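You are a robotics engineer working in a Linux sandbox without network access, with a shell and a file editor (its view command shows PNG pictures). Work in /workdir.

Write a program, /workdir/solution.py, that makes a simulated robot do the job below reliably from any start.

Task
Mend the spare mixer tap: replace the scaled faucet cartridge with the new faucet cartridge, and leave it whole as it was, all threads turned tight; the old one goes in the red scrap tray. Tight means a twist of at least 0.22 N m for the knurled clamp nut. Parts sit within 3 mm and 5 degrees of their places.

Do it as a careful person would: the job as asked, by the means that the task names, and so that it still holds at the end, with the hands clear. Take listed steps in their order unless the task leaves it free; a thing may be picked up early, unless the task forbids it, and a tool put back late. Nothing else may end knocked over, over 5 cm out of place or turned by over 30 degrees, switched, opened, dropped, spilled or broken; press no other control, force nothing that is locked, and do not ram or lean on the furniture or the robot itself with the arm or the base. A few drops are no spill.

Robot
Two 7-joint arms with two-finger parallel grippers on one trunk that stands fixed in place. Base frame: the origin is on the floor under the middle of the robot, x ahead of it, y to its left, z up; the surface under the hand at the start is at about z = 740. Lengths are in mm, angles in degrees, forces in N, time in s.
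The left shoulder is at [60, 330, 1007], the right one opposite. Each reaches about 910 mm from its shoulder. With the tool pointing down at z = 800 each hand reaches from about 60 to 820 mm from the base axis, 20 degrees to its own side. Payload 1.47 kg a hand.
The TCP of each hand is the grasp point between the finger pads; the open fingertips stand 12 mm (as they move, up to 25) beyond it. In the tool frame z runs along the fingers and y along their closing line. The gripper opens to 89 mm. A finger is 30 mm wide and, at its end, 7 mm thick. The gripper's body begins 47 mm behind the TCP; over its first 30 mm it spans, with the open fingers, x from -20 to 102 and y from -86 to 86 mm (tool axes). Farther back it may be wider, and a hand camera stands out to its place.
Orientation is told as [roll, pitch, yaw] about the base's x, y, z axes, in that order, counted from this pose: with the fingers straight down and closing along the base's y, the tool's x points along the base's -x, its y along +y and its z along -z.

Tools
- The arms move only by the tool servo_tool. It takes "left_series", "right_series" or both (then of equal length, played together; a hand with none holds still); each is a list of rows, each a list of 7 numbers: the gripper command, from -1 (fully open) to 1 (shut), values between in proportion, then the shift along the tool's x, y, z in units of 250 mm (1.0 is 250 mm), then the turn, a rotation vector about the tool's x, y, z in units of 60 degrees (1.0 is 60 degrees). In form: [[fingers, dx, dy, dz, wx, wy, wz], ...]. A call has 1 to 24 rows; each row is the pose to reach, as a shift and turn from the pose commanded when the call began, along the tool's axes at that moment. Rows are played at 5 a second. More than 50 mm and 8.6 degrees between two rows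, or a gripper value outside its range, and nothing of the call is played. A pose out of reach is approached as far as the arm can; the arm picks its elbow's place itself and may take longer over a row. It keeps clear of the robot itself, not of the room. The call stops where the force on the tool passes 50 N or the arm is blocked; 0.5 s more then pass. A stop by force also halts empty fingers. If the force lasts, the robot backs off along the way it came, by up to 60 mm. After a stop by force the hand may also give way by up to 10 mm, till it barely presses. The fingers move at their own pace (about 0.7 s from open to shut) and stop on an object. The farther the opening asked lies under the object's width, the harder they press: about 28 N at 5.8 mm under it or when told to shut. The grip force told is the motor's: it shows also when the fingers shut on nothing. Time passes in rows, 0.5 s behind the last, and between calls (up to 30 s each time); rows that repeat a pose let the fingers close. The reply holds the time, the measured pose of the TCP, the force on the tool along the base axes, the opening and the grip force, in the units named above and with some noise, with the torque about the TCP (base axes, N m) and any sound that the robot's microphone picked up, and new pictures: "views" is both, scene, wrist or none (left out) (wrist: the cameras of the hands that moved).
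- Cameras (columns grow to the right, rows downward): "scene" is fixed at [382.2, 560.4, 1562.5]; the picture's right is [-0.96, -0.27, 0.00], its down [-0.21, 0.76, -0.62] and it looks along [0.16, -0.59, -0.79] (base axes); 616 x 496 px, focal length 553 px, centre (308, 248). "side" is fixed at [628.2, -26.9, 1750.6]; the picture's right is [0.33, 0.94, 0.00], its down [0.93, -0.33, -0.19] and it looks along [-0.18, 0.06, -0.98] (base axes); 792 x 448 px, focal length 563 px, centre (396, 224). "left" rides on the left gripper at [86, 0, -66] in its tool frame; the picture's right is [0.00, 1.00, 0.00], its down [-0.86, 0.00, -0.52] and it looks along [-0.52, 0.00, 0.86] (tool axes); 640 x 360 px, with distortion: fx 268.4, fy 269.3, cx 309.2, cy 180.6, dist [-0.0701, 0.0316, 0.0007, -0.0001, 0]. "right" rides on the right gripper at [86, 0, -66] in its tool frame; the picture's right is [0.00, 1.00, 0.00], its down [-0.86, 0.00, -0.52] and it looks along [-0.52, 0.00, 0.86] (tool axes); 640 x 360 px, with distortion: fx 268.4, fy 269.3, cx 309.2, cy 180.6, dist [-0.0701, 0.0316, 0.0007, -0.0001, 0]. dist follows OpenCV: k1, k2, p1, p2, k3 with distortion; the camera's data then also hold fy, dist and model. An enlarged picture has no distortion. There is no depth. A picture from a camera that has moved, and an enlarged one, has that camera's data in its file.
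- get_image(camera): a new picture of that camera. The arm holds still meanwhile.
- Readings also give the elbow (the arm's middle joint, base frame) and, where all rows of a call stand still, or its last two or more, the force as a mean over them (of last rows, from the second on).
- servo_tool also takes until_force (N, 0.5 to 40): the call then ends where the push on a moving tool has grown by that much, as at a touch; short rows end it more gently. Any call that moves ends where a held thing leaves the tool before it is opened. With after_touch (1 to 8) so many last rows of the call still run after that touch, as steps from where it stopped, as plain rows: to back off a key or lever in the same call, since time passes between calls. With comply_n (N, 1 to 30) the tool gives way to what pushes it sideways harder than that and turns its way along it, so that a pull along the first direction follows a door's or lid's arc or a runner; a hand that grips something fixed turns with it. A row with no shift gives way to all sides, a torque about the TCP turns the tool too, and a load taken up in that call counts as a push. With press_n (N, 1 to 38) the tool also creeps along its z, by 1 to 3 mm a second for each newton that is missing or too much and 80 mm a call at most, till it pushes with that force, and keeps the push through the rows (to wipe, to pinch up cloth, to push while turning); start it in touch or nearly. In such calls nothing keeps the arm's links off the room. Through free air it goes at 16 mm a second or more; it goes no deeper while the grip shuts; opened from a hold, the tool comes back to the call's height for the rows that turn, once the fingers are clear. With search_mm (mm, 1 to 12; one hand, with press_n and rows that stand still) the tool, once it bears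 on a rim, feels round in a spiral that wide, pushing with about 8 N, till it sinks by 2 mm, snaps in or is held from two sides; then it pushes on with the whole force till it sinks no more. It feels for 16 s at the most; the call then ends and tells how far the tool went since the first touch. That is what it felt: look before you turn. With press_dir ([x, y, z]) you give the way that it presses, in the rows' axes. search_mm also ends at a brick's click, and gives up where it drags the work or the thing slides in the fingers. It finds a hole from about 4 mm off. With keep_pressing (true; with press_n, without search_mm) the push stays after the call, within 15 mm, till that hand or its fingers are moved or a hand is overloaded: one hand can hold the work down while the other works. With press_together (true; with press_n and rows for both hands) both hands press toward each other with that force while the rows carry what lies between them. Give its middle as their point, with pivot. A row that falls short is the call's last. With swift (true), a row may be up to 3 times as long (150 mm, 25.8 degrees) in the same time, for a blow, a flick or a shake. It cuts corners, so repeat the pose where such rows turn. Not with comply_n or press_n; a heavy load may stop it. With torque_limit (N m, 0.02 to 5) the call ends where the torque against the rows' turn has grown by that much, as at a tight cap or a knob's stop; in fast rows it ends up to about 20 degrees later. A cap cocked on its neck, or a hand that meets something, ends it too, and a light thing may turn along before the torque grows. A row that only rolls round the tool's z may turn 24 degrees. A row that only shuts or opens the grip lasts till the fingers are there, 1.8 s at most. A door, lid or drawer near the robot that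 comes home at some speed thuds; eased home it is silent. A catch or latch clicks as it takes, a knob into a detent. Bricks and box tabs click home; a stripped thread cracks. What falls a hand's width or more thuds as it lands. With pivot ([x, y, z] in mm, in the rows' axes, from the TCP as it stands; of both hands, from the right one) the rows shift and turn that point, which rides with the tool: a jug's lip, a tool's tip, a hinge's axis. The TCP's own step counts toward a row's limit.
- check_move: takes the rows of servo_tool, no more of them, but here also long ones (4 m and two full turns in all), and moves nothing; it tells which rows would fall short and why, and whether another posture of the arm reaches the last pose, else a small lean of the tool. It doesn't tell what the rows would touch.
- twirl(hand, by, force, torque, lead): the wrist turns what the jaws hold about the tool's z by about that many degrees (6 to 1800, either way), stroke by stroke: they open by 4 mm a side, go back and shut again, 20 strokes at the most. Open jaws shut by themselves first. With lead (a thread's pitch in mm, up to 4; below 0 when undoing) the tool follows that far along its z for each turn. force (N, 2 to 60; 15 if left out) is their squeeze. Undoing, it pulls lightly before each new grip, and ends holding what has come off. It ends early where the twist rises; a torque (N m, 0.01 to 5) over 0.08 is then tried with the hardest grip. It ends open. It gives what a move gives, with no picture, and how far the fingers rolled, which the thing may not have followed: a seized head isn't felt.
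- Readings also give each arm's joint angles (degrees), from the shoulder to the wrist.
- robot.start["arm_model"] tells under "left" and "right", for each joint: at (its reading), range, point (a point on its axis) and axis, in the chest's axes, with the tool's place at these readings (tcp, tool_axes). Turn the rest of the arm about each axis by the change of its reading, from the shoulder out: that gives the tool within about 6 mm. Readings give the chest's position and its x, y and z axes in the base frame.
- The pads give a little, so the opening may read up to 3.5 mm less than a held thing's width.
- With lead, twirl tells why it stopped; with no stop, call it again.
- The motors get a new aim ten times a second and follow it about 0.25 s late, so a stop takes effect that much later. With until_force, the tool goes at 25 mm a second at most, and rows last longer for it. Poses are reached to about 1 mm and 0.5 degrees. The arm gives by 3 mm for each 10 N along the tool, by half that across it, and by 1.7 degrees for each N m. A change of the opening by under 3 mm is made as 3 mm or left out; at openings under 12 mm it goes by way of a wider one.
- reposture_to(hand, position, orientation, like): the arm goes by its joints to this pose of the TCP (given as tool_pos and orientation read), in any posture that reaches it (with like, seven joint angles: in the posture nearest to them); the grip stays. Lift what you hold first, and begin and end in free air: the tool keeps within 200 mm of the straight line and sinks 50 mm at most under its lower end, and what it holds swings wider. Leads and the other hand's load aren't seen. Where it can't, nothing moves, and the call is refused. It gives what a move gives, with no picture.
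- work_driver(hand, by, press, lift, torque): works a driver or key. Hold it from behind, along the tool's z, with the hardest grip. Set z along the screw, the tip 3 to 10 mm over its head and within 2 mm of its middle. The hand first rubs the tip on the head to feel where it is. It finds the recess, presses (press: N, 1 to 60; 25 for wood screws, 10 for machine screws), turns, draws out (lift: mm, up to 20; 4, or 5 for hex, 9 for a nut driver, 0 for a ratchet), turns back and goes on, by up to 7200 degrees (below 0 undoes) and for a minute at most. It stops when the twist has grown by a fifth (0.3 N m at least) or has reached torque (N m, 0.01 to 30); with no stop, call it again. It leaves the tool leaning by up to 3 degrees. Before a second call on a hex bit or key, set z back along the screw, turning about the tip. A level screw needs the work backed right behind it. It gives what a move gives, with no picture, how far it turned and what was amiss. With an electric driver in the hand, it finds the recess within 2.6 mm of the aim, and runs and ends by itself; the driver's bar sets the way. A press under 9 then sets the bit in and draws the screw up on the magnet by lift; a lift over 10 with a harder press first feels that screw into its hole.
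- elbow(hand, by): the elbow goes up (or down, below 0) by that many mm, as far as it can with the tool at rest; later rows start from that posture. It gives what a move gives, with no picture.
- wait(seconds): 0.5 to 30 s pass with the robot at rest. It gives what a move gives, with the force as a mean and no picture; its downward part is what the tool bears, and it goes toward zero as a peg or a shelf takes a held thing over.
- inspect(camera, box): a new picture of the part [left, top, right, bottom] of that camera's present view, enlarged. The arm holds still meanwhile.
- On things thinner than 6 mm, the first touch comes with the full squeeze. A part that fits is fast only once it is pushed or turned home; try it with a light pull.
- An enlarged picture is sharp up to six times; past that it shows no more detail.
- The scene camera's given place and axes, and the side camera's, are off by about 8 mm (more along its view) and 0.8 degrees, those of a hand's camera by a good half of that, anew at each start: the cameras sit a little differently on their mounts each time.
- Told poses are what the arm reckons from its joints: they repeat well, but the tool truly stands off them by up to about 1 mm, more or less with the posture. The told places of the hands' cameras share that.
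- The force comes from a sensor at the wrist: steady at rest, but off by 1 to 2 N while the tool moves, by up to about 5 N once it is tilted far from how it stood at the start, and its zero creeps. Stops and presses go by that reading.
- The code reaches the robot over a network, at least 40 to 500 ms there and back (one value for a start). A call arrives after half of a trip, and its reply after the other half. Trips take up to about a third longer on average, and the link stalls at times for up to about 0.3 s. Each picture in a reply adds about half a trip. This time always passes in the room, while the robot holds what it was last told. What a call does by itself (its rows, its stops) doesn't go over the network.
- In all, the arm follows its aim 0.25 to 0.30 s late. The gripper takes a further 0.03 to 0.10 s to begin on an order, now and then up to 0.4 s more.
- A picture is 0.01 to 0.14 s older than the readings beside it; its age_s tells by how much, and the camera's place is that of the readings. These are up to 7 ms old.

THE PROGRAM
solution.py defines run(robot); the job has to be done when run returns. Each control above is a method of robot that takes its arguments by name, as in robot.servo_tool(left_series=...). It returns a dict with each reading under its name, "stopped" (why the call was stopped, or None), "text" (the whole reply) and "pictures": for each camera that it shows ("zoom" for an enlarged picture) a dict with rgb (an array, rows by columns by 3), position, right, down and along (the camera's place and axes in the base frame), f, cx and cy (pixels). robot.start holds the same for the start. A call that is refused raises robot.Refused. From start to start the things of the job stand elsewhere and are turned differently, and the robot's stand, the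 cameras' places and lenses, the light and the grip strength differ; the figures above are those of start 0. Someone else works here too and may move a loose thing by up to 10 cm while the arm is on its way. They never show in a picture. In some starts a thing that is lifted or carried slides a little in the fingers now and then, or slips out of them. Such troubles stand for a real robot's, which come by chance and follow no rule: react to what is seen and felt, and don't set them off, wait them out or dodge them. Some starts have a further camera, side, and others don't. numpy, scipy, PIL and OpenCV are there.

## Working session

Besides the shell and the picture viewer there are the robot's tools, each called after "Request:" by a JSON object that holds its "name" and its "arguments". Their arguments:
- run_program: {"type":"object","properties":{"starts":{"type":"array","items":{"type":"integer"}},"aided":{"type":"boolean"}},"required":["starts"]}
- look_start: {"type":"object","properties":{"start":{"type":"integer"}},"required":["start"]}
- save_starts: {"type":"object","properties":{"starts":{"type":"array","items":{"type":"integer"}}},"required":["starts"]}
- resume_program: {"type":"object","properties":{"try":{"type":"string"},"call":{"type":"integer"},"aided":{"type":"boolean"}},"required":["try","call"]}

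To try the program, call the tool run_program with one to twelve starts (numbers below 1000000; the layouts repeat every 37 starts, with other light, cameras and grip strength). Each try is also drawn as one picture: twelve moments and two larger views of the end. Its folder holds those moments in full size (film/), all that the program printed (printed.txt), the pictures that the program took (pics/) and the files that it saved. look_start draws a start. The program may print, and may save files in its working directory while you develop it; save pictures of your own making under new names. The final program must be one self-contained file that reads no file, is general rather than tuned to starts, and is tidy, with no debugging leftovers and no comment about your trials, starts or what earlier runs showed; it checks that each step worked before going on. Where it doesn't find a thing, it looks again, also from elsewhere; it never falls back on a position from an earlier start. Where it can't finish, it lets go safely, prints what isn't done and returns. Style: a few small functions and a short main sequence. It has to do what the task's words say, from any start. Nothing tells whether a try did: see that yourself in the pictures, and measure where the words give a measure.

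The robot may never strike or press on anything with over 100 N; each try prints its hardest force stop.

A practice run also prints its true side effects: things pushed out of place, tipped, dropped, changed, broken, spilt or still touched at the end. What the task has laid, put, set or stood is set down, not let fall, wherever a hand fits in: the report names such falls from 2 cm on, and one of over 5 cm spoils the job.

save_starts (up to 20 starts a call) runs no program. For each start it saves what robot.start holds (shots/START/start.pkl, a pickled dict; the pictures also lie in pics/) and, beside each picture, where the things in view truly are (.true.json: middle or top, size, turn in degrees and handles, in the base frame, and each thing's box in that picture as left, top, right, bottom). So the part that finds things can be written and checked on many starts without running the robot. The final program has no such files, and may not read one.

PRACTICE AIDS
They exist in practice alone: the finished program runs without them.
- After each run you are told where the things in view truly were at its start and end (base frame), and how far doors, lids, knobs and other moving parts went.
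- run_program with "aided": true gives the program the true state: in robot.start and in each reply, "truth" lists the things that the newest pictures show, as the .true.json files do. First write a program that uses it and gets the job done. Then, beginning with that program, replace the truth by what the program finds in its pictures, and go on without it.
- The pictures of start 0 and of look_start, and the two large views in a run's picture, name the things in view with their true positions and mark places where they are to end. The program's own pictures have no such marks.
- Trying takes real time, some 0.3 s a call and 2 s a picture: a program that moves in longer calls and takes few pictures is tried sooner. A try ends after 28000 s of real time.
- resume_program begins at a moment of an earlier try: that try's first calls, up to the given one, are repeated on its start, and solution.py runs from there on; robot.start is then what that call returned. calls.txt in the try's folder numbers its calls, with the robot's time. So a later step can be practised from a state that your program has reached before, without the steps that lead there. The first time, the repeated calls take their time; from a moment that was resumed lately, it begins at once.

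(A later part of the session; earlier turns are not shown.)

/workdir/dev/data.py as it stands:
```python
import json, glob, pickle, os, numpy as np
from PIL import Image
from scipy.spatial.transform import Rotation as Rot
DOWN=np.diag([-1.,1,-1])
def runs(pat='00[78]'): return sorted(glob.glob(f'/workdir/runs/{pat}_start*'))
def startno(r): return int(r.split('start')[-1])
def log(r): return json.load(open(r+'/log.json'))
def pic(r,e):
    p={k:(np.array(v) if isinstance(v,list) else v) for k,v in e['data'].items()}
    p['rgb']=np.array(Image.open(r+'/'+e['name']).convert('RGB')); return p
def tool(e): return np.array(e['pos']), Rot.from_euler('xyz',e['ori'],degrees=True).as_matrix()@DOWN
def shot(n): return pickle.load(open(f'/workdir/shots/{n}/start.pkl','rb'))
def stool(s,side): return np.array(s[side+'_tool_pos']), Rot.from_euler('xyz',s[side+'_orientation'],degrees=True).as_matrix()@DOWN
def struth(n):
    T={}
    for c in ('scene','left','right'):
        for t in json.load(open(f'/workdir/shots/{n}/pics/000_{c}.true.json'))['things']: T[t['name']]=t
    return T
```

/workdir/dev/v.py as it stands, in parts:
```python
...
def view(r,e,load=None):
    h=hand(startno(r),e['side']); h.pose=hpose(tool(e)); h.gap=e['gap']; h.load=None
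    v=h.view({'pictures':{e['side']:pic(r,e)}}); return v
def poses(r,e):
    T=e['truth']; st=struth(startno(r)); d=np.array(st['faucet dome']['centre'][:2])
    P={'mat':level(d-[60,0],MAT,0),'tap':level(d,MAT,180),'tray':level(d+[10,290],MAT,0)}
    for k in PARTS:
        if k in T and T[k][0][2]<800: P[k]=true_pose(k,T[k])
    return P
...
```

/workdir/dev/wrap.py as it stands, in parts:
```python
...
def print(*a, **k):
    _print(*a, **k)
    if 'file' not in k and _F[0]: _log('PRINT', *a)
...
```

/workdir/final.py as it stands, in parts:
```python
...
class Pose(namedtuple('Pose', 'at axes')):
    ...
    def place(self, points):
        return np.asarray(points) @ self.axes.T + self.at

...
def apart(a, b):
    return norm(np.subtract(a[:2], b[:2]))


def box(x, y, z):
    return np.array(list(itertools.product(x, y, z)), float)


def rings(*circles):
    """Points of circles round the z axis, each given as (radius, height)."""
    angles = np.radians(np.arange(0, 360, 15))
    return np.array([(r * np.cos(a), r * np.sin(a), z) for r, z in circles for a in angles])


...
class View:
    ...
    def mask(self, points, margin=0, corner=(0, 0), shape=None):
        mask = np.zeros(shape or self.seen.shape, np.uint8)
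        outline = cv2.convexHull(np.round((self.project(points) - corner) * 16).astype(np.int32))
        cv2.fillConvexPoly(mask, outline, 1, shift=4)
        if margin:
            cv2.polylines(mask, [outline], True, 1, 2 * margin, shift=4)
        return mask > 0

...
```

```bash
cd /workdir && sed -n 998,1010p final.py; cat dev/wrap.py; cat dev/sim.py; cat dev/tr.py; cat dev/v.py; cat dev/ed.py
```

```text
        while steps:
            persist(bench, *steps[0])
            steps.pop(0)
        print('The tap is mended.')
    except (Stuck, robot.Refused) as trouble:
        print(f'Stopped: {trouble}. Not done:', ', '.join(f'{step.__name__} {name}' for step, name in steps))
    withdraw(bench)


# ======================================================================= development logging (not in the final file)
import json as _json, inspect as _inspect, traceback as _tb
from PIL import Image as _Image
_SHORT = {'spare faucet lever': 'lever', 'faucet dome': 'dome', 'knurled clamp nut': 'nut', 'scaled faucet cartridge': 'old',
          'new faucet cartridge': 'new', 'spare mixer tap': 'tap', 'scrap': 'tray'}
_TRUE, _PICS, _NOW = {}, [], [0.0]
_F = [None]
def _log(*a):
    print(f'[{_NOW[0]:.1f}]', *a, file=_F[0], flush=True)
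def _r(v, n=1): return ' '.join(f'{x:.{n}f}' for x in np.ravel(v))
def _where():
    names = [f.function for f in _inspect.stack(0)[2:] if not f.function.startswith(('_', '<'))]
    return '/'.join(reversed([n for n in names if n not in ('play', 'persist', 'run', 'call')][:4]))
class _Robot:
    def __init__(s, robot):
        s.robot, s.start, s.Refused, s.n = robot, robot.start, robot.Refused, 0
        s.note(robot.start); s.last = robot.start
    def note(s, r):
        new = ''
        for t in r.get('truth') or []:
            n = _SHORT.get(t['name'])
            if n:
                v = (t.get('centre') or t['top'], t['yaw'], t.get('tilt', 0))
                if n not in _TRUE or np.abs(np.subtract(v[0], _TRUE[n][0])).max() > .4 or abs(v[1] - _TRUE[n][1]) > 1 or abs(v[2] - _TRUE[n][2]) > 1:
                    new += f' {n}:{_r(v[0])} y{v[1]:.0f} t{v[2]:.0f}'; _TRUE[n] = v
        return new
    def __getattr__(s, name):
        def call(**kw):
            where = _where(); s.n += 1
            try: r = getattr(s.robot, name)(**kw)
            except s.Refused as e:
                _log(where, name, 'REFUSED', e); raise
            if name == 'get_image':
                new = s.note(r); k = kw['camera']; p = r['pictures'][k]; f = f'p{len(_PICS):03d}.png'; _Image.fromarray(p['rgb']).save(f); l = s.last
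                _log(f'#{s.n}', where, k[0], f, '|', new)
                _PICS.append(dict(name=f, tag=where, side=k, pos=list(l[k + '_tool_pos']), ori=list(l[k + '_orientation']), gap=l[k + '_finger_gap'], truth=dict(_TRUE), time=l['time'],
                                  data={q: (v.tolist() if isinstance(v, np.ndarray) else v) for q, v in p.items() if q != 'rgb'}))
                _json.dump(_PICS, open('log.json', 'w'))
                return r
            if 'time' not in r:
                _log(where, name, r.get('text')); return r
            s.last = r
            _NOW[0] = r['time']; new = s.note(r)
            sides = [k for k in ('left', 'right') if k + '_series' in kw or kw.get('hand') == k or kw.get('camera') == k]
            ex = [l[:130] for l in r['text'].split('\n') if l and not l.startswith(('left_', 'right_', 'chest', 'time')) and 'joints allow' not in l]
            opts = ' '.join(f'{k}={v}' for k, v in kw.items() if not k.endswith('_series') and k not in ('camera', 'hand', 'position', 'orientation', 'like'))
            for k in sides:
                g = lambda q: r[k + '_' + q]
                _log(f'#{s.n}', where, k[0], len(kw.get(k + '_series', [])), opts, f'P {_r(g("tool_pos"))} O {_r(g("orientation"))} F {_r(g("force"))} M {_r(g("moment"), 2)} gap {g("finger_gap")} gf {g("gripper_force")} J {_r(g("joint angles"), 0)} |', new, *(ex if name != 'get_image' else []))
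            return r
        return call
def _trace(f, show):
    def _g(*a, **k):
        out = f(*a, **k); _log('  >', f.__name__, show(a, out)); return out
    _g.__name__ = f.__name__
    return _g
def _pose(p): return 'None' if p is None else f'{_r(p.at)} yaw {p.yaw:.1f} up {_r(p.axes[2], 2)}'
refine_ = refine
Bench.spot = _trace(Bench.spot, lambda a, o: f'{a[2]} {o} p{len(_PICS) - 1} ' + (f'{_pose(a[0].poses[a[2]])} s{max(v.match(pieces_of(a[2], a[0].poses[a[2]])) for v in a[1]):.2f}' if a[2] in a[0].poses else ''))
Bench.verify = _trace(Bench.verify, lambda a, o: f'{a[2]} p{len(_PICS) - 1} {_pose(o)}')
feel_top = _trace(feel_top, lambda a, o: f'{a[1]} {o:.1f} seated {a[0].seated} axis {_pose(a[0].poses["tap"])}')
turned_over = _trace(turned_over, lambda a, o: f'{a[3]} {o} {_pose(a[0].poses[a[3]])}')
find_lug = _trace(find_lug, lambda a, o: _pose(a[0].poses['new']))
_run, _print = run, print
def print(*a, **k):
    _print(*a, **k)
    if 'file' not in k and _F[0]: _log('PRINT', *a)
def run(robot):
    _F[0] = open('trace.txt', 'w')
    try: _run(_Robot(robot))
    except Exception:
        _log(_tb.format_exc()); _print(_tb.format_exc()[-600:])
    _print('time', _NOW[0])
"""Crude kinematic world with drawn pictures, to catch logic errors before a slow run."""
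import sys, time; sys.path.insert(0,'/workdir'); sys.path.insert(0,'/workdir/dev')
from u import *
import final
COL=dict(mat=(110,130,150),wood=(190,135,105),any=(140,135,128),red=(190,40,40),wall=(120,118,112),metal=(160,155,148),hole=(100,118,138),brass=(200,150,40),khaki=(150,130,95),blue=(50,80,160),white=(190,190,195),dark=(20,20,20))
class Sim:
    show=False
    class Refused(Exception): pass
    def __init__(s,n,troubles=()):
        st=shot(n); T=struth(n); d=np.array(T['faucet dome']['centre'][:2]); c=T['new faucet cartridge']
        s.P={'mat':level(d-[60,0],MAT,0),'tap':level(d,MAT,180),'tray':level(d+[10,290],MAT,0),'new':level(c['centre'],MAT,c['yaw']+90)}
        for k in('old','nut','dome','lever'): s.P[k]=s.seat(k)
        s.H={k:hpose(stool(st,k)) for k in('left','right')}; s.gap={'left':89,'right':89}; s.held={'left':None,'right':None}
        s.pic=st['pictures']; s.t=0; s.turned=1100; s.j2={'left':-20,'right':-20}; s.text=''; s.calls=0; s.pics=0; s.troubles=list(troubles); s.fz=0; s.mz=0
        s.start=s.reply(); s.start['pictures']={k:s.render(k) for k in s.H}
    def seat(s,k): return s.P['tap'].then(level((0,0),PARTS[k].seat,180*(k in('old','new'))))
    def reply(s,stopped=None):
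        r=dict(time=s.t,stopped=stopped,text=s.text); s.text=''
        for k,h in s.H.items():
            y,p,ro=Rotation.from_matrix(h.axes).as_euler('ZYX',degrees=True)
            r.update({k+'_tool_pos':list(h.at.round(1)),k+'_orientation':[-ro,-p,wrap(y-180)],k+'_force':[0,0,s.fz],k+'_moment':[0,0,s.mz],k+'_finger_gap':s.gap[k],k+'_gripper_force':0,k+'_joint angles':[0,s.j2[k],0,0,0,0,0]})
        return r
    def render(s,k):
        p=dict(s.pic[k]); h=s.H[k]; A=h.axes@FL
        p.update(position=h.place([86,0,66]),right=A@[0,1,0],down=A@[-.857,0,-.515],along=A@[-.515,0,.857],dist=[0]*5,rgb=np.full((360,640,3),(200,190,180),np.uint8))
        v=View(p); im=p['rgb']; things=[]
        for n,q in s.P.items():
            pcs=pieces_of(n,q)
            if n=='tap': pcs=pcs[:2]+[('any',q.place(rings((27,26),(27,118))))]+pcs[3:4]
            if n=='new':
                pcs=pcs+[('white',q.place(LUG))] if q.axes[:,0]@(v.origin-q.at)>20 else pcs
            if n=='lever' and q.upright>.8: pcs=pcs+[('blue',q.place(rings((2,26))))]
            things.append((-1e4 if n=='mat' else -5e3 if n in('tray','tap') else q.at[2],pcs))
        g=s.gap[k]/2; tip=-fingertip(s.gap[k])
        things.append((1e4,[('dark',h.place(np.vstack([box((-15,15),(a*g,a*(g+7)),(tip,tip+14)),box((-15,15),(a*g,a*(g+20)),[25])]))) for a in(1,-1)]))
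        for _,pcs in sorted(things,key=lambda t:t[0]):
            for c,q in pcs:
                if c=='mat':
                    for x in range(-160,160,40):
                        for y in range(-390,390,60):
                            w=s.P['mat'].place(box((x,x+40),(y,y+60),[0]))
                            if ((w-v.origin)@p['along']).min()>10: im[v.mask(w)]=COL[c]
                elif ((q-v.origin)@p['along']).min()>10: im[v.mask(q)]=COL[c]
        return p
    def get_image(s,camera):
        s.t+=.7; s.pics+=1; return dict(text='taken',stopped=None,pictures={camera:s.render(camera)})
    def reposture_to(s,hand,position,orientation,like=None):
        s.H[hand]=Pose(np.array(position),turn(orientation[2]+180,-orientation[1],-orientation[0])); s.j2[hand]=20; s.t+=3; s.show and print('  swing',hand,np.round(position),np.round(orientation),__import__('ik').ik(hand,s.H[hand],np.array(like),(.03,)*7)[:2]); s.carry(hand); return s.reply()
    def carry(s,k):
        if s.held[k]: n,g=s.held[k]; s.P[n]=s.H[k].then(g)
    def ontap(s,n): return apart(s.P[n].at,s.P['tap'].at)<8 and s.P[n].at[2]<990
    def depth(s,k):
        h=s.H[k]
        if s.held[k]:
            n=s.held[k][0]; p=s.P[n]
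            if s.ontap(n):
                z=s.seat(n).at[2]+((1100-s.turned)/240 if n=='nut' else 0)
                if n in('new','lever') and abs(wrap(p.yaw-s.seat(n).yaw))>6: z+=14
                return z-p.at[2]
            return MAT+4*(apart(p.at,s.P['tray'].at)<50)-p.place(points_of(n))[:,2].min()
        tops=[s.P[n].at[2]+PARTS[n].height for n in PARTS if s.ontap(n) and apart(h.at,s.P[n].at)<10 and (s.gap[k]<PARTS[n].width-3)]
        tops+=[s.P[n].at[2]+PARTS[n].height for n in('nut','dome') if s.gap[k]<5 and s.P[n].upright>.8 and apart(h.at,s.P[n].at)<10]
        return max(tops+[MAT])-(h.at[2]-fingertip(s.gap[k]))
    def servo_tool(s,left_series=None,right_series=None,**kw):
        s.calls+=1; stopped=None; s.fz=0
        for k,rows in(('left',left_series),('right',right_series)):
            if rows is None: continue
            assert 1<=len(rows)<=24,len(rows); json.dumps([rows,kw])
            a=np.array([[0]*7]+rows); d=np.diff(a,axis=0); assert np.abs(a[:,0]).max()<=1
            assert np.linalg.norm(d[:,1:4],axis=1).max()*250<=50,d
            assert np.linalg.norm(d[:,4:],axis=1).max()*60<=(24 if np.abs(d[:,4:6]).max()==0 else 8.6),np.linalg.norm(d[:,4:],axis=1)*60
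            want=(1-rows[-1][0])*44.5; h0=s.H[k]
            if s.held[k] and want>5: s.held[k]=None
            if not s.held[k]:
                old=s.gap[k]; s.gap[k]=want
                def W(n):
                    g=h0.seen_from(s.P[n])
                    if g.upright>.8: return PARTS[n].width if norm(g.at-PARTS[n].grip*UP)<9 else -1
                    if norm((s.P[n].place(HOLDS[n])-h0.at)@h0.axes[:,:2])<6 and norm(s.P[n].place(HOLDS[n])-h0.at)<30: return {'lever':19 if g.upright<-.8 else 7,'old':35,'new':35}.get(n,PARTS[n].width)
                    return -1
                near=[n for n in PARTS if old>W(n)>want]
                if near:
                    n=near[0]; g=s.P[n].seen_from(h0); s.gap[k]=W(n)
                    if s.ontap(n): h0=s.H[k]=h0.moved(h0.axes[:,1]*g.at[1])
                    s.held[k]=n,g._replace(at=g.at*[1,s.P[n].upright<.8 or h0.upright<.8,1]); s.carry(k)
            done=0
            for row in rows:
                s.t+=.2; prev=s.H[k]; row=np.array(row)
                s.H[k]=h0.then(Pose(row[1:4]*[250,-250,-250],Rotation.from_rotvec(row[4:]*[60,-60,-60],degrees=True).as_matrix())); s.carry(k)
                sh=np.array([60,330*(1 if k=='left' else -1)]); w=s.H[k].place(247*UP)
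                if np.hypot(apart(w,sh)-76,w[2]-1007)>650: print('OUT OF REACH',k,s.H[k].at)
                if s.H[k].upright>.5 and abs(wrap(s.H[k].yaw-np.degrees(np.arctan2(*(s.H[k].at[:2]-sh)[::-1]))))>173: print('WRIST',k,s.H[k].at,s.H[k].yaw)
                if s.held[k] and s.held[k][0]=='nut' and s.ontap('nut') and s.P['nut'].at[2]<862:
                    s.turned=max(0,s.turned-wrap(s.H[k].yaw-prev.yaw)); s.mz=max(0,s.turned-1080)*.03
                    if s.turned>0:
                        dz=s.seat('nut').at[2]+(1100-s.turned)/240-s.P['nut'].at[2]; s.fz=dz*3; s.H[k]=s.H[k].moved(dz*UP); s.carry(k)
                    if s.mz>kw.get('torque_limit',9): stopped='torque grew'; break
                dp=s.depth(k)
                if dp>0:
                    s.H[k]=s.H[k].moved(dp*UP); s.carry(k)
                    if 'until_force' in kw and s.H[k].at[2]<h0.at[2]: stopped='force changed'; break
                    if dp>2: print('HIT',k,s.H[k].at,dp)
                for tr in s.troubles:
                    if tr[0]=='slip' and s.held[k] and s.held[k][0]==tr[1] and s.t>tr[2] and s.H[k].at[2]>860 and not s.ontap(tr[1]):
                        s.P[tr[1]]=resting(tr[1],s.H[k].at[:2]+[10,25],MAT,turn(tr[4] if len(tr)>4 else 140,*RESTS[tr[1]][tr[3]])); s.held[k]=None; s.gap[k]=0; s.troubles.remove(tr); stopped='the held thing left the tool'; print('SLIP',tr)
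                    elif tr[0]=='move' and s.t>tr[2] and apart(s.H[k].at,s.P[tr[1]].at)<20 and s.H[k].at[2]<tr[3] and not s.held[k]:
                        s.P[tr[1]]=s.P[tr[1]].moved(np.array(tr[4],float)); s.troubles.remove(tr); print('MOVE',tr)
                if stopped: break
            if 'search_mm' in kw: stopped='held from two sides'
            if kw.get('press_n',0)>20: s.text='heard: snap'
            s.t+=.8
        return s.reply(stopped)
def main(n,troubles=()):
    r=Sim(n,troubles); t=time.time(); P=final.persist
    def persist(bench,step,name):
        P(bench,step,name)
        if VERBOSE: print(f'{r.t:.0f}s cpu {time.time()-t:.0f}',step.__name__,name,(r.P[name].at-r.P['tap'].at).round(0),bench.eye.side)
    final.persist=persist; final.run(r); final.persist=P
    print(n,'t',round(r.t),'cpu',round(time.time()-t),'calls',r.calls,'pics',r.pics,'turned',round(r.turned),[(k,(r.P[k].at-r.seat(k).at).round(1).tolist(),round(wrap(r.P[k].yaw-r.seat(k).yaw))) for k in('new','lever')],'old',(r.P['old'].at-r.P['tray'].at).round())
VERBOSE=True
if __name__=='__main__':
    Sim.show=len(sys.argv)>3; main(int(sys.argv[1]),eval(sys.argv[2]) if len(sys.argv)>2 else ())
import sys,re
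run=sys.argv[1]; t0=float(sys.argv[2]) if len(sys.argv)>2 else 0; t1=float(sys.argv[3]) if len(sys.argv)>3 else 1e9; pat=sys.argv[4] if len(sys.argv)>4 else ''
for l in open(f'/workdir/runs/{run}/trace.txt'):
    m=re.match(r'\[([\d.]+)\]',l)
    if m and t0<=float(m[1])<=t1 and re.search(pat,l):
        if re.search(r'/view . p\d+.png \| *$',l): continue
        l=re.sub(r' J( -?\d+){7}','',l); l=re.sub(r' gf [\d.]+','',l); l=re.sub(r'O (\S+) (\S+) (\S+)',lambda m:'Y '+m[3] if abs(float(m[1]))<.7 and abs(float(m[2]))<.7 else m[0],l)
        l=re.sub(r'M \S+ \S+ (\S+)',lambda m:'Mz '+m[1] if abs(float(m[1]))>.07 else '',l); l=re.sub(r'(#\d+) (?:\w+/)*(\w+/\w+)',r'\1 \2',l)
        l=re.sub(r'F (\S+) (\S+) (\S+) ',lambda m:m[0] if max(abs(float(v)) for v in m.groups())>2 else '',l)
        l=re.sub(r'seated \{.*\}','',l); l=l.replace(' up 0.00 0.00 1.00','').replace('.0 ',' ').replace('until_force','uf')
        l=re.sub(r'stopped in row (\d+) \(\w+ hand\): (the )?',r'STOP\1 ',l); l=re.sub(r'force on the tool changed.*','force',l); l=re.sub(r'; the commanded.*','',l)
        print(l.rstrip()[:230])
"""helpers for runs >= 010"""
import sys; sys.path.insert(0,'/workdir'); sys.path.insert(0,'/workdir/dev')
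from u import *
import final, functools
class R:
    def __init__(s,n): s.start=shot(n)
@functools.lru_cache(None)
def hand(n,side): return Hand(R(n),side)
def view(r,e,load=None):
    h=hand(startno(r),e['side']); h.pose=hpose(tool(e)); h.gap=e['gap']; h.load=None
    v=h.view({'pictures':{e['side']:pic(r,e)}}); return v
def poses(r,e):
    T=e['truth']; st=struth(startno(r)); d=np.array(st['faucet dome']['centre'][:2])
    P={'mat':level(d-[60,0],MAT,0),'tap':level(d,MAT,180),'tray':level(d+[10,290],MAT,0)}
    for k in PARTS:
        if k in T and T[k][0][2]<800: P[k]=true_pose(k,T[k])
    return P
def bench(r,e):
    b=Bench.__new__(Bench); b.poses=poses(r,e); b.dropped=set(PARTS); return b
def warm(v): return cv2.applyColorMap(np.clip((v.warmth+.6)/2.4*255,0,255).astype(np.uint8),cv2.COLORMAP_TURBO)[...,::-1]
class Ed:
    def __init__(s,f='/workdir/final.py'): s.f=f; s.s=open(f).read()
    def rep(s,a,b):
        assert s.s.count(a)==1,(s.s.count(a),a); s.s=s.s.replace(a,b)
    def between(s,a,b,new):
        i=s.s.index(a); j=s.s.index(b,i); s.s=s.s[:i]+new+s.s[j:]
    def __enter__(s): return s
    def __exit__(s,t,*a):
        if t is None: open(s.f,'w').write(s.s)
```

View /workdir/start0/pics/000_scene.png

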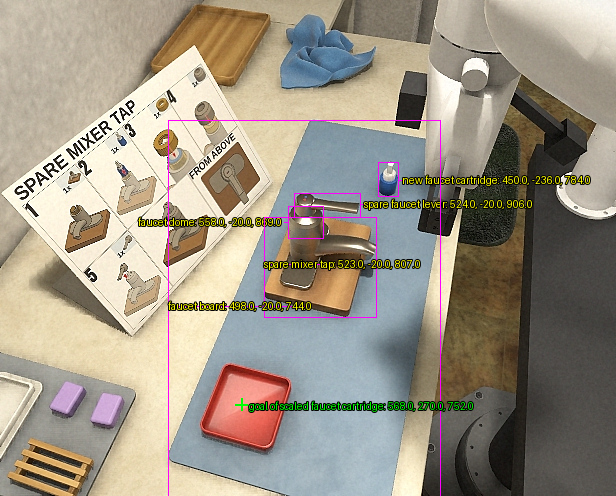

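```bash
cd /workdir && for d in runs/*; do echo $d $(stat -c '%y' $d | cut -c6-19) $(tail -1 $d/calls.txt 2>/dev/null | cut -c1-60); done; cat dev/u.py | head -70; cat dev/ik.py
```

```text
runs/002_start0 12-26 08:13:20 10 3.3 s inspect
runs/003_start0 12-26 08:22:23 30 31.4 s inspect
runs/004_start0 12-26 08:35:21 73 79.1 s inspect
runs/005_start0 12-26 08:54:19 123 250.2 s inspect
runs/006_start0 12-26 09:06:22 122 163.9 s servo_tool
runs/007_start13 12-26 09:43:48 210 288.4 s inspect
runs/007_start3 12-26 09:46:55 227 329.5 s inspect
runs/007_start5 12-26 09:44:34 221 289.2 s inspect
runs/007_start6 12-26 09:39:54 123 227.8 s inspect
runs/008_start1 12-26 10:40:09 330 400.7 s inspect
runs/008_start10 12-26 10:34:02 244 339.4 s inspect
runs/008_start11 12-26 10:45:21 342 472.2 s inspect
runs/008_start12 12-26 10:36:47 221 342.7 s inspect
runs/008_start14 12-26 10:22:41 85 140.1 s inspect
runs/008_start18 12-26 10:40:10 275 398.9 s servo_tool
runs/008_start2 12-26 10:35:16 249 372.8 s inspect
runs/008_start4 12-26 10:32:58 232 315.6 s inspect
runs/008_start6 12-26 10:42:46 251 454.3 s inspect
runs/008_start7 12-26 10:22:13 88 126.8 s inspect
runs/008_start8 12-26 10:27:33 216 269.6 s servo_tool
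runs/008_start9 12-26 10:38:20 272 395.8 s inspect
runs/009_start0 12-26 12:10:48 4 11.4 s get_image
runs/009_start1 12-26 12:11:11 4 13.4 s get_image
runs/009_start13 12-26 12:09:54 4 13.2 s get_image
runs/009_start18 12-26 12:09:44 3 11.9 s get_image
runs/009_start6 12-26 12:09:49 3 11.9 s get_image
runs/009_start7 12-26 12:09:58 4 13.3 s get_image
runs/010_start0 12-26 12:36:44 187 323.7 s servo_tool
runs/010_start1 12-26 12:58:19 374 681.6 s servo_tool
runs/010_start13 12-26 12:57:14 375 703.6 s servo_tool
runs/010_start18 12-26 12:59:44 342 669.5 s servo_tool
runs/010_start6 12-26 13:09:17 397 878.3 s servo_tool
runs/010_start7 12-26 13:19:16 517 998.6 s servo_tool
import sys; sys.path.insert(0,'/workdir')
from final import *
from data import *
import time
FL=np.diag([1.,-1,-1])
def hpose(pr): return Pose(pr[0],pr[1]@FL)
H=dict(lever=31,dome=33,nut=16,old=72,new=72)
def true_pose(name,t):
    c,yaw,tilt=t; c=np.array(c,float)
    if name=='tap': return level(c[:2]+35*np.array([-np.sin(np.radians(yaw)),np.cos(np.radians(yaw))]),MAT,yaw-90)
    if name=='tray': return level(c,MAT,yaw)
    if name=='lever':
        A=turn(yaw-90,tilt); return Pose(c-A@[33.7,0,15.5],A)
    A=turn(yaw+90,tilt); return Pose(c-A@[0,0,H[name]/2],A)
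def overlay(v,pieces,size=320,warm=False,draw=True):
    pts=v.project(np.vstack([p for _,p in pieces])); c=(pts.min(0)+pts.max(0))/2; h=np.ptp(pts,axis=0).max()*.62; k=size/2/h
    A=np.array([[k,0,size/2-k*c[0]],[0,k,size/2-k*c[1]]])
    src=cv2.applyColorMap(np.clip((v.warmth+.6)/2.4*255,0,255).astype(np.uint8),cv2.COLORMAP_TURBO)[...,::-1] if warm else (255*(v.rgb/255.)**.6).astype(np.uint8)
    im=cv2.warpAffine(np.ascontiguousarray(src),A,(size,size),flags=cv2.INTER_LINEAR)
    for _,p in pieces*draw:
        cv2.polylines(im,[cv2.convexHull(np.round((v.project(p)*k+A[:,2])*16).astype(np.int32))],True,(255,0,255),1,cv2.LINE_AA,4)
    return im
def sheet(tiles,cols,out='/workdir/tmp/m.png'):
    tiles=tiles+[tiles[0]*0]*(-len(tiles)%cols)
    Image.fromarray(np.vstack([np.hstack(tiles[i:i+cols]) for i in range(0,len(tiles),cols)])).save(out)
OFF={1:(-1.3,.2),10:(-1,.6),11:(-1,-1.1),12:(-.7,-.3),14:(0,.3),18:(2.1,-.2),2:(.4,-.5),4:(1.8,.2),6:(-1.8,.1),7:(1.1,1.1),8:(-.2,-.8),9:(-1,-.7)}
from v import *
from scipy.optimize import least_squares
M=shot(0)['arm_model']
def fk(side,q,pts=False):
    m=M[side]; Rm=np.eye(3); t=np.zeros(3); P=[]
    for a,p,ax,qq in zip(m['at'],m['point'],m['axis'],q):
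        p=np.array(p); P.append(Rm@p+t+[0,0,1007]); r=Rotation.from_rotvec(np.array(ax)*(qq-a),degrees=True).as_matrix()
        t=t+Rm@(p-r@p); Rm=Rm@r
    pose=Pose(Rm@m['tcp']+t+[0,0,1007],Rm@np.array(m['tool_axes']).T@FL)
    return (pose,P) if pts else pose
def ik(side,pose,q0,w=(.03,.03,.03,.03,.03,.03,0)):
    lo,hi=np.array(M[side]['range']).T
    def f(q):
        p=fk(side,q); return np.r_[p.at-pose.at,300*Rotation.from_matrix(p.axes@pose.axes.T).as_rotvec(),(q-q0)*w]
    r=least_squares(f,np.clip(q0,lo+1,hi-1),bounds=(lo,hi)); return r.x.round(),norm(r.fun[:6]).round(1),fk(side,r.x,True)[1][3].round()
if __name__=='__main__':
  for side,sg in(('right',-1),('left',1)):
    for x in(460,610):
      for cam in([0,0,1],[1,0,0],[-1,0,0]):
        z=np.array([0,sg,0.]); c=np.array(cam,float); pose=Pose(np.array([x,25*sg,1090.]),np.c_[c,np.cross(z,c),z])
        print(side,x,cam,*ik(side,pose,np.array([0,0,0,100,0,60,0.])))
```

```bash
cd /workdir && ls runs/008_start7 | head -20; grep -l "left the tool" runs/*/printed.txt runs/*/trace.txt 2>/dev/null; for r in 010_start0 010_start1 010_start13 010_start18 010_start6 010_start7; do echo == $r; python dev/tr.py $r 0 2000 'left the tool' | cut -c1-220; done
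```

```text
calls.txt
film
film.png
log.json
p000_cal.png
p001_cal_z.png
p002_cal.png
p003_cal_z.png
p004_cal.png
p005_cal_z.png
p006_cal.png
p007_cal_z.png
p008_lever_on.png
p009_lever_on_z.png
p010_lever_up.png
p011_lever_up_z.png
p012_dome_on.png
p013_dome_on_z.png
p014_dome_on.png
p015_dome_on_z.png
runs/008_start1/printed.txt
runs/008_start10/printed.txt
runs/008_start11/printed.txt
runs/008_start12/printed.txt
runs/008_start14/printed.txt
runs/008_start18/printed.txt
runs/008_start2/printed.txt
runs/008_start9/printed.txt
runs/010_start1/trace.txt
runs/010_start13/trace.txt
runs/010_start18/trace.txt
runs/010_start7/trace.txt
== 010_start0
== 010_start1
[411.7] #225 travel/move r 4  P 556.4 -170.5 953.7 Y -10.6  gap 22.7 |  STOP3 held thing left the tool
[493.0] #270 travel/move r 4  P 556.2 -170.3 950.4 Y -9.7  gap 25.2 |  STOP3 held thing left the tool
[578.1] #319 travel/move r 4  P 557.3 -170.6 954.1 Y -10.8  gap 25.2 |  STOP3 held thing left the tool
== 010_start13
[469.2] #250 travel/move r 4  P 707.5 -120.2 951.5 Y -11  gap 24.3 |  STOP3 held thing left the tool
[616.6] #329 travel/move r 4  P 708.6 -120.1 944.9 Y -9.8  gap 24.3 |  STOP3 held thing left the tool
== 010_start18
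[296.3] #154 rise/move r 6  P 730.7 -337.9 969.7 Y 88.3  gap 0 |  new:726 -336 784 y171 t0 STOP6 held thing left the tool
[511.7] #267 travel/move r 4  P 658.6 -169.7 954.3 Y -14  gap 22.4 |  dome:658 -169 869 y76 t0 STOP3 held thing left the tool
[544.8] #286 travel/move r 8  P 670.5 -369.1 969.6 Y -33.4  gap 16.7 |  dome:672 -362 764 y163 t0 heard: thud STOP8 held thing left the tool
[600.3] #308 fit/press_home r 2  P 662.3 -167.8 912.1 Y 0.2 F -1.9 1.1 3.2  gap 14.4 |  STOP1 held thing left the tool
== 010_start6
== 010_start7
[502.4] #266 travel/move r 3  P 606.9 -120.4 958.4 Y -8.9  gap 24.1 |  STOP3 held thing left the tool
[579.3] #310 travel/move r 3  P 607.4 -120.5 957.7 Y -8.8  gap 24.8 |  STOP3 held thing left the tool
```

```bash
cd /workdir && for f in $(grep -l "left the tool" runs/00[78]*/printed.txt); do echo == $f; grep -n -B3 -A2 "left the tool" $f | cut -c1-260 | head -14; done
```

```text
== runs/008_start1/printed.txt
263-[391.8] near r [418.2 -46.2 820. ] [-0.1, -18.9, 1.0] F[-0.7  0.   0.8] M[-0.01 -0.07  0.  ] gap 68.8 gf 0.1 j7 -82.2
264-[393.7] down r [431.4 -45.4 776.8] [0.1, -19.2, 1.0] F[-0.6  0.   0.9] M[ 0.   -0.04  0.01] gap 68.8 gf 0.0 j7 -80.5
265-[395.4] jaws r [431.8 -45.6 776.8] [0.1, -19.3, 1.0] F[-0.4 -0.1  0.9] M[ 0.02 -0.05  0.01] gap 34.9 gf 27.8 j7 -80.5
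266:[398.0] carry r [ 487.4 -101.   924.7] [0.0, -6.4, -1.0] F[-0.8 -0.5  0.5] M[ 0.06 -0.12  0.01] gap 0.0 gf 21.9 j7 -105.4 | lever [ 41.7  76.6 159. ] yaw 97 tilt 166 stopped in row 6 (right hand): the held thing left the tool; the commanded pose is now the
267-LOST lever ([465.0, -24.0, 762.0], 96.0, 166)
268-[400.1] tofetch r [497.4 -20.3 850.5] [0.1, 0.1, -0.1] F[-0.6 -0.4  1. ] M[ 0.05 -0.1   0.  ] gap 88.9 gf 0.1 j7 -104.2 MOVED lever ([465.0, -24.0, 762.0], 96.0, 166) -> ([465.0, -21.0, 760.0], 96.0, 177)
== runs/008_start10/printed.txt
70-[155.6] near l [628.1 199.4 818. ] [0.3, -0.3, -0.2] F[ 0.2  0.  -0.4] M[ 0.01  0.04 -0.01] gap 80.9 gf 0.0 j7 -158.1
71-[157.5] down l [628.1 199.5 773. ] [-0.1, -0.1, -0.3] F[0.  0.1 0.1] M[-0.01 -0.01  0.  ] gap 80.9 gf 0.1 j7 -157.2
72-[159.6] jaws l [627.8 199.4 773.5] [-0.3, 0.0, -0.2] F[-0.3 -0.4 -0.1] M[ 0.02  0.04 -0.01] gap 47.1 gf 28.1 j7 -157.4
73:[162.3] carry l [639.6 135.  908.4] [-0.2, 0.0, 0.1] F[ 0.  -0.2 -0.1] M[ 0.02  0.01 -0.01] gap 0.0 gf 22.8 j7 -153.6 | nut [  9.5  61.5 152.2] yaw 88 tilt 0 stopped in row 5 (left hand): the held thing left the tool; the commanded pose is now the measured 
74-LOST nut ([630.0, 196.0, 756.0], 88.0, 0)
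75-[164.1] tofetch l [630.  195.2 842.7] [0.0, -0.1, 0.0] F[ 0.1 -0.5 -0.2] M[0.06 0.02 0.  ] gap 88.9 gf 0.1 j7 -157.9
== runs/008_start11/printed.txt
264-[463.3] go r [ 606.8 -169.   954.4] [-0.2, 0.4, -3.0] F[0.2 0.  0.3] M[ 0.01  0.03 -0.01] gap 2.8 gf 0.2 j7 -125.1
265-[465.1] feel r [ 607.7 -168.8  940.3] [0.2, -0.3, -3.0] F[ 0.7 -0.8  3.1] M[-0.05  0.01 -0.01] gap 2.8 gf 0.3 j7 -124.5
266-[468.7] press r [ 607.9 -170.4  939.8] [0.3, -0.5, -3.2] F[-5.9 -8.7 30.5] M[-0.25  0.31 -0.02] gap 0.0 gf 21.9 j7 -124.4
267:[469.9] shift r [ 607.2 -168.3  940.9] [0.1, 0.1, -3.0] F[0.1 0.2 0.3] M[-0.03  0.    0.  ] gap 4.0 gf 0.1 j7 -124.7 stopped in row 1 (right hand): the held thing left the tool; the commanded pose is now the measured one
268-    ([573.0, -169.0, 906.0], -92.0, 0)
269-[471.4] go r [ 607.3 -168.2  949.9] [0.1, 0.2, -3.1] F[0.3 0.1 0.2] M[-0.02  0.03 -0.01] gap 88.8 gf 0.0 j7 -125.0
== runs/008_start12/printed.txt
132-[289.5] go r [ 558.8 -169.4  917.6] [0.2, 0.1, -0.2] F[0.3 0.1 0.4] M[-0.02  0.05  0.02] gap 28.1 gf 0.1 j7 -120.5
133-[291.5] feel r [ 558.4 -170.5  909.4] [0.2, 0.1, -0.2] F[ 0.7 -0.2  1.2] M[0.03 0.08 0.02] gap 28.1 gf 0.1 j7 -120.4 stopped in row 6 (right hand): the force on the tool changed by as much as was asked; the commanded pose now lies on the row's line, as far
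134-[295.7] press r [ 559.  -169.5  907.7] [0.1, -0.6, -0.1] F[-2.  -3.8 26.4] M[-0.16  0.17  0.05] gap 33.3 gf 5.4 j7 -120.3
135:[296.9] shift r [ 557.5 -169.9  911.9] [-0.1, 0.2, 0.1] F[ 0.3 -0.1  0.4] M[0.01 0.06 0.02] gap 25.5 gf 0.1 j7 -120.8 stopped in row 1 (right hand): the held thing left the tool; the commanded pose is now the measured one
136-    ([558.0, -170.0, 869.0], -90.0, 0)
137-[298.5] go r [ 557.6 -170.3  949.8] [-0.1, 0.1, 0.1] F[-0.1  0.1  0.3] M[-0.01  0.    0.02] gap 88.8 gf 0.0 j7 -121.9
--
153-[333.3] go r [ 558. -170.  954.] [-0.3, 0.2, 0.2] F[0.5 0.1 0.4] M[-0.01  0.08  0.02] gap 3.3 gf 0.1 j7 -123.0
154-[335.4] feel r [ 557.9 -169.8  940.5] [0.1, 0.1, -0.3] F[ 0.2 -0.1  0.6] M[0.   0.03 0.02] gap 3.3 gf 0.0 j7 -122.2 stopped in row 5 (right hand): the force on the tool changed by as much as was asked; the commanded pose now lies on the row's line, as far 
155-[339.0] press r [ 558.4 -170.7  939.9] [0.2, -0.5, -0.4] F[-6.3 -9.8 30.9] M[-0.24  0.34  0.07] gap 0.0 gf 22.4 j7 -122.0
156:[340.2] shift r [ 557.5 -169.6  942.1] [0.0, 0.2, -0.3] F[0.2 0.  0.3] M[0.01 0.04 0.02] gap 4.1 gf 0.1 j7 -122.3 stopped in row 1 (right hand): the held thing left the tool; the commanded pose is now the measured one
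157-    ([524.0, -170.0, 906.0], -89.0, 0)
158-[341.7] go r [ 557.6 -169.6  949.7] [0.1, 0.1, 0.3] F[0.2 0.1 0.4] M[-0.01  0.05  0.02] gap 88.4 gf 0.0 j7 -123.0
== runs/008_start14/printed.txt
50-[122.7] go r [658.3 -70.  908.5] [0.0, 0.1, -0.1] F[-0.2  0.5  0.4] M[-0.08 -0.04  0.  ] gap 34.8 gf 0.0 j7 -167.1
51-[124.2] jaws r [658.2 -69.9 908.7] [0.0, 0.0, 0.0] F[-0.5  0.8  0.2] M[-0.08 -0.1   0.  ] gap 10.0 gf 27.3 j7 -167.1
52-[128.1] pop r [658.3 -69.7 949.3] [0.0, 0.0, 0.0] F[ 0.   0.8 -0.7] M[-0.11 -0.01 -0.01] gap 10.0 gf 27.6 j7 -166.0 | old [-0.7 -0.3 52.3] yaw -90 tilt 1
53:[131.1] carry r [624.1  28.6 937.1] [-0.2, -0.2, -0.1] F[0.  0.5 0.2] M[-0.08 -0.01  0.  ] gap 0.0 gf 22.9 j7 -156.5 | old [-28.9 -81.4  50.5] yaw -94 tilt 58 stopped in row 4 (right hand): the held thing left the tool; the commanded pose is now the measure
54-LOST old ([653.0, -53.0, 887.0], -94.0, 58)
55-[134.0] tofetch r [652.8 -53.  998.4] [-0.2, -0.1, -0.1] F[-0.3  0.5  0.1] M[-0.05 -0.05  0.  ] gap 88.8 gf 0.1 j7 -162.7
== runs/008_start18/printed.txt
172-[354.0] go r [ 658.  -170.7  916.5] [-0.2, 0.3, -0.1] F[0.2 0.7 0.1] M[-0.1   0.02 -0.01] gap 27.7 gf 0.0 j7 -133.3
173-[355.7] feel r [ 658.  -170.2  908.3] [-0.1, 0.3, -0.1] F[-0.1  0.9  0.6] M[-0.1  -0.04  0.  ] gap 27.7 gf 0.2 j7 -133.0 stopped in row 5 (right hand): the force on the tool changed by as much as was asked; the commanded pose now lies on the row's line, as
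174-[359.3] press r [ 659.  -168.7  907.9] [-0.2, -0.7, 0.0] F[-2.8 -2.3 30.4] M[-0.53  0.26 -0.02] gap 27.0 gf 7.3 j7 -132.6
175:[360.5] shift r [ 657.3 -170.1  907.9] [-0.1, -0.1, 0.1] F[0.6 1.3 2.1] M[-0.04  0.02 -0.01] gap 28.5 gf 0.3 j7 -132.9 stopped in row 1 (right hand): the held thing left the tool; the commanded pose is now the measured one
176-    ([658.0, -170.0, 869.0], -90.0, 0)
177-[361.7] go r [ 656.5 -170.3  949.7] [0.2, -0.5, 0.1] F[0.3 0.8 0.7] M[-0.13  0.05  0.  ] gap 88.5 gf 0.1 j7 -134.2
--
179-[367.9] near r [516.3 -46.5 819.8] [0.3, -20.1, -0.1] F[0.2 1.9 0.1] M[-0.26  0.02 -0.1 ] gap 68.4 gf 0.0 j7 -91.7
180-[370.1] down r [530.7 -46.  777.9] [-0.2, -20.3, 0.1] F[-0.1  1.1 -0.3] M[-0.15 -0.04 -0.06] gap 68.4 gf 0.0 j7 -91.0
181-[372.1] jaws r [530.9 -46.3 777.7] [-0.1, -20.3, 0.1] F[0.  0.4 0. ] M[-0.07  0.   -0.02] gap 35.3 gf 28.1 j7 -90.9
182:[375.0] carry r [579.8 -93.9 912.2] [0.0, -8.1, 0.0] F[ 0.   1.4 -0.2] M[-0.21  0.   -0.04] gap 0.0 gf 22.1 j7 -115.0 | lever [ 58.3  39.9 148.5] yaw -94 tilt 19 stopped in row 5 (right hand): the held thing left the tool; the commanded pose is now the mea
183-LOST lever ([543.0, -54.0, 757.0], -94.0, 19)
184-[376.8] tofetch r [574.1 -56.  848.4] [-0.1, -0.1, -0.1] F[-0.1  0.1  0.5] M[-0.01  0.   -0.01] gap 88.9 gf 0.0 j7 -115.2
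--
== runs/008_start2/printed.txt
150-[321.9] go r [ 608.5 -118.7  917.5] [-0.1, -0.1, 0.1] F[ 0.2 -0.3  0. ] M[ 0.04  0.03 -0.01] gap 28.0 gf 0.0 j7 -123.7
151-[323.7] feel r [ 609.  -118.7  909. ] [-0.1, -0.1, 0.1] F[ 0.1 -0.5  0.8] M[ 0.02  0.05 -0.01] gap 28.0 gf 0.3 j7 -123.5 stopped in row 5 (right hand): the force on the tool changed by as much as was asked; the commanded pose now lies on the row's line, as
152-[327.9] press r [ 609.5 -118.5  905.3] [-0.1, -0.6, -0.1] F[-3.8 -5.6 24.5] M[-0.22  0.2  -0.09] gap 40.3 gf 9.1 j7 -123.1
153:[329.0] shift r [ 608.1 -118.4  909.2] [-0.1, 0.0, 0.1] F[ 0.8 -0.3  1.2] M[-0.01  0.04  0.  ] gap 28.5 gf 0.2 j7 -123.5 stopped in row 1 (right hand): the held thing left the tool; the commanded pose is now the measured one
154-    ([609.0, -119.0, 869.0], -89.0, 0)
155-[330.2] go r [ 607.7 -118.   949.9] [-0.1, -0.1, 0.1] F[ 0.1 -0.1 -0.4] M[ 0.02  0.02 -0.01] gap 88.8 gf 0.0 j7 -124.7
--
171-[364.2] go r [ 609.2 -118.8  953.9] [-0.1, 0.2, 0.0] F[ 0.3 -0.2  0.2] M[0.04 0.05 0.  ] gap 2.9 gf 0.0 j7 -125.8
172-[366.2] feel r [ 608.6 -119.   940.2] [-0.1, 0.2, 0.0] F[-0.2  0.   0.4] M[ 0.   -0.02  0.  ] gap 0.0 gf 6.0 j7 -125.2 stopped in row 5 (right hand): the force on the tool changed by as much as was asked; the commanded pose now lies on the row's line, as f
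173-[369.8] press r [ 609.1 -119.4  939.8] [0.1, -0.4, 0.0] F[-4.  -7.6 29.7] M[-0.2   0.31  0.04] gap 0.0 gf 22.0 j7 -125.0
174:[371.0] shift r [ 608.9 -119.3  940.4] [-0.2, 0.2, 0.0] F[ 0.  -0.7  1.2] M[ 0.    0.   -0.01] gap 3.5 gf 0.1 j7 -125.3 stopped in row 1 (right hand): the held thing left the tool; the commanded pose is now the measured one
175-    ([575.0, -119.0, 906.0], -90.0, 0)
176-[372.0] go r [ 608.6 -119.4  949.7] [-0.2, 0.1, 0.0] F[ 0.1 -0.4  0.2] M[ 0.07  0.01 -0.01] gap 88.8 gf 0.5 j7 -125.6
== runs/008_start9/printed.txt
173-[337.7] go r [ 608.5 -170.   917.1] [0.0, 0.4, -0.1] F[-0.3 -0.2  0.3] M[ 0.03 -0.03 -0.01] gap 28.0 gf 0.0 j7 -126.1
174-[339.5] feel r [ 608.9 -170.   908.7] [0.0, 0.2, -0.2] F[-0.3  0.2  0.6] M[ 0.01 -0.02  0.  ] gap 28.0 gf 0.2 j7 -125.8 stopped in row 5 (right hand): the force on the tool changed by as much as was asked; the commanded pose now lies on the row's line, as 
175-[343.6] press r [ 609.6 -169.3  908.5] [-0.2, -0.6, -0.1] F[-5.1 -4.  29.1] M[-0.34  0.13 -0.04] gap 27.6 gf 6.8 j7 -125.7
176:[345.1] shift r [ 608.4 -170.8  908.9] [-0.2, 0.0, 0.0] F[-0.2  0.1  0.3] M[ 0.04 -0.01  0.01] gap 28.0 gf 0.3 j7 -126.0 stopped in row 1 (right hand): the held thing left the tool; the commanded pose is now the measured one
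177-    ([608.0, -170.0, 869.0], -90.0, 0)
178-[346.3] go r [ 608.2 -170.9  950.3] [0.0, 0.0, 0.0] F[ 0.1  0.2 -0.1] M[-0.03 -0.01  0.01] gap 88.8 gf 0.0 j7 -127.2
--
194-[386.6] go r [ 609.3 -169.5  953.1] [0.1, 0.2, 0.1] F[-0.1 -0.1  0.1] M[ 0.   -0.01  0.  ] gap 2.8 gf 0.1 j7 -128.2
195-[388.7] feel r [ 608.5 -168.7  939.9] [0.1, 0.2, 0.1] F[-0.3 -0.5  0.8] M[ 0.04 -0.05 -0.01] gap 2.8 gf 0.0 j7 -127.6 stopped in row 5 (right hand): the force on the tool changed by as much as was asked; the commanded pose now lies on the row's line, as fa
196-[392.3] press r [ 608.9 -168.7  939.4] [0.0, -0.3, 0.0] F[-7.2 -7.7 30. ] M[-0.2   0.26  0.05] gap 0.0 gf 21.8 j7 -127.5
197:[393.5] shift r [ 608.9 -168.7  941. ] [-0.3, 0.3, 0.0] F[-0.2  0.1  0. ] M[-0.02 -0.03  0.  ] gap 4.0 gf 0.1 j7 -127.8 stopped in row 1 (right hand): the held thing left the tool; the commanded pose is now the measured one
198-    ([575.0, -169.0, 906.0], -90.0, 0)
199-[395.0] go r [ 609.1 -168.9  950.2] [0.2, 0.0, 0.0] F[-0.3  0.  -0.3] M[-0.02 -0.04  0.01] gap 88.8 gf 0.0 j7 -128.0
```

```bash
cd /workdir/dev && cat data.py | head -40; cat > v4.py <<'EOF'
from v import *
import glob,os
for r in sorted(os.path.basename(p) for p in glob.glob('/workdir/runs/010_*')):
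    L=log(r); W=[];K=[]
    for e in L:
        P=poses(r,e)
        if 'hover' in e['tag'] and len(W)<3:
            v=view(r,e); m=v.mask(P['tap'].place(box((35,90),(45,85),[20])))&(v.seen>0)
            if m.sum()>50: W.append(np.c_[v.warmth[m],v.redness[m]])
        if 'old' in P and apart(P['old'].at,e['pos'])<40 and e['pos'][2]>860 and len(K)<3:
            v=view(r,e); m=v.mask(P['old'].place(rings((14,36),(14,10))))&(v.seen>0)
            if m.sum()>50: K.append(np.c_[v.warmth[m],v.redness[m]])
    for n,A in(('wood',W),('old',K)):
        if A:
            A=np.vstack(A); print(r,n,len(A),'warm',np.percentile(A[:,0],[5,50,95]).round(2),'red',np.percentile(A[:,1],[5,50,95]).round(2),'red-.4warm',np.percentile(A[:,1]-.4*A[:,0],[5,50,95]).round(2))
EOF
python v4.py
```

```text
import json, glob, pickle, os, numpy as np
from PIL import Image
from scipy.spatial.transform import Rotation as Rot
DOWN=np.diag([-1.,1,-1])
def runs(pat='00[78]'): return sorted(glob.glob(f'/workdir/runs/{pat}_start*'))
def startno(r): return int(r.split('start')[-1])
def log(r): return json.load(open(r+'/log.json'))
def pic(r,e):
    p={k:(np.array(v) if isinstance(v,list) else v) for k,v in e['data'].items()}
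    p['rgb']=np.array(Image.open(r+'/'+e['name']).convert('RGB')); return p
def tool(e): return np.array(e['pos']), Rot.from_euler('xyz',e['ori'],degrees=True).as_matrix()@DOWN
def shot(n): return pickle.load(open(f'/workdir/shots/{n}/start.pkl','rb'))
def stool(s,side): return np.array(s[side+'_tool_pos']), Rot.from_euler('xyz',s[side+'_orientation'],degrees=True).as_matrix()@DOWN
def struth(n):
    T={}
    for c in ('scene','left','right'):
        for t in json.load(open(f'/workdir/shots/{n}/pics/000_{c}.true.json'))['things']: T[t['name']]=t
    return TTraceback (most recent call last):
  File "/workdir/dev/v4.py", line 4, in <module>
    L=log(r); W=[];K=[]
  File "/workdir/dev/data.py", line 7, in log
    def log(r): return json.load(open(r+'/log.json'))
                                 ~~~~^^^^^^^^^^^^^^^
FileNotFoundError: [Errno 2] No such file or directory: '010_start0/log.json'
```

```bash
cd /workdir/dev && sed -i "s/os.path.basename(p) for p in/p for p in/" v4.py && python v4.py
```

```text
/workdir/runs/010_start0 wood 9569 warm [0.82 0.89 0.97] red [0.39 0.41 0.45] red-.4warm [0.04 0.05 0.08]
/workdir/runs/010_start0 old 2629 warm [0.55 0.63 0.76] red [0.22 0.24 0.31] red-.4warm [-0.02 -0.01  0.02]
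/workdir/runs/010_start1 wood 8685 warm [0.87 0.96 1.03] red [0.4  0.43 0.47] red-.4warm [0.03 0.05 0.07]
/workdir/runs/010_start1 old 900 warm [0.57 0.67 0.85] red [0.22 0.26 0.38] red-.4warm [-0.02 -0.    0.09]
/workdir/runs/010_start13 wood 8682 warm [0.82 0.94 1.01] red [0.38 0.42 0.47] red-.4warm [0.03 0.05 0.08]
/workdir/runs/010_start13 old 2629 warm [0.46 0.63 0.78] red [0.18 0.24 0.31] red-.4warm [-0.03 -0.01  0.02]
/workdir/runs/010_start18 wood 8596 warm [0.65 0.93 0.98] red [0.31 0.42 0.46] red-.4warm [0.03 0.05 0.08]
/workdir/runs/010_start18 old 2648 warm [0.5  0.62 0.77] red [0.19 0.24 0.32] red-.4warm [-0.02 -0.01  0.02]
/workdir/runs/010_start6 wood 9888 warm [0.89 0.96 1.02] red [0.41 0.44 0.47] red-.4warm [0.03 0.05 0.07]
/workdir/runs/010_start6 old 899 warm [0.56 0.66 0.81] red [0.22 0.25 0.38] red-.4warm [-0.02 -0.    0.08]
/workdir/runs/010_start7 wood 9832 warm [0.67 0.93 0.99] red [0.32 0.42 0.45] red-.4warm [0.03 0.05 0.07]
/workdir/runs/010_start7 old 2751 warm [0.49 0.63 0.82] red [0.19 0.24 0.32] red-.4warm [-0.03 -0.01  0.02]
```

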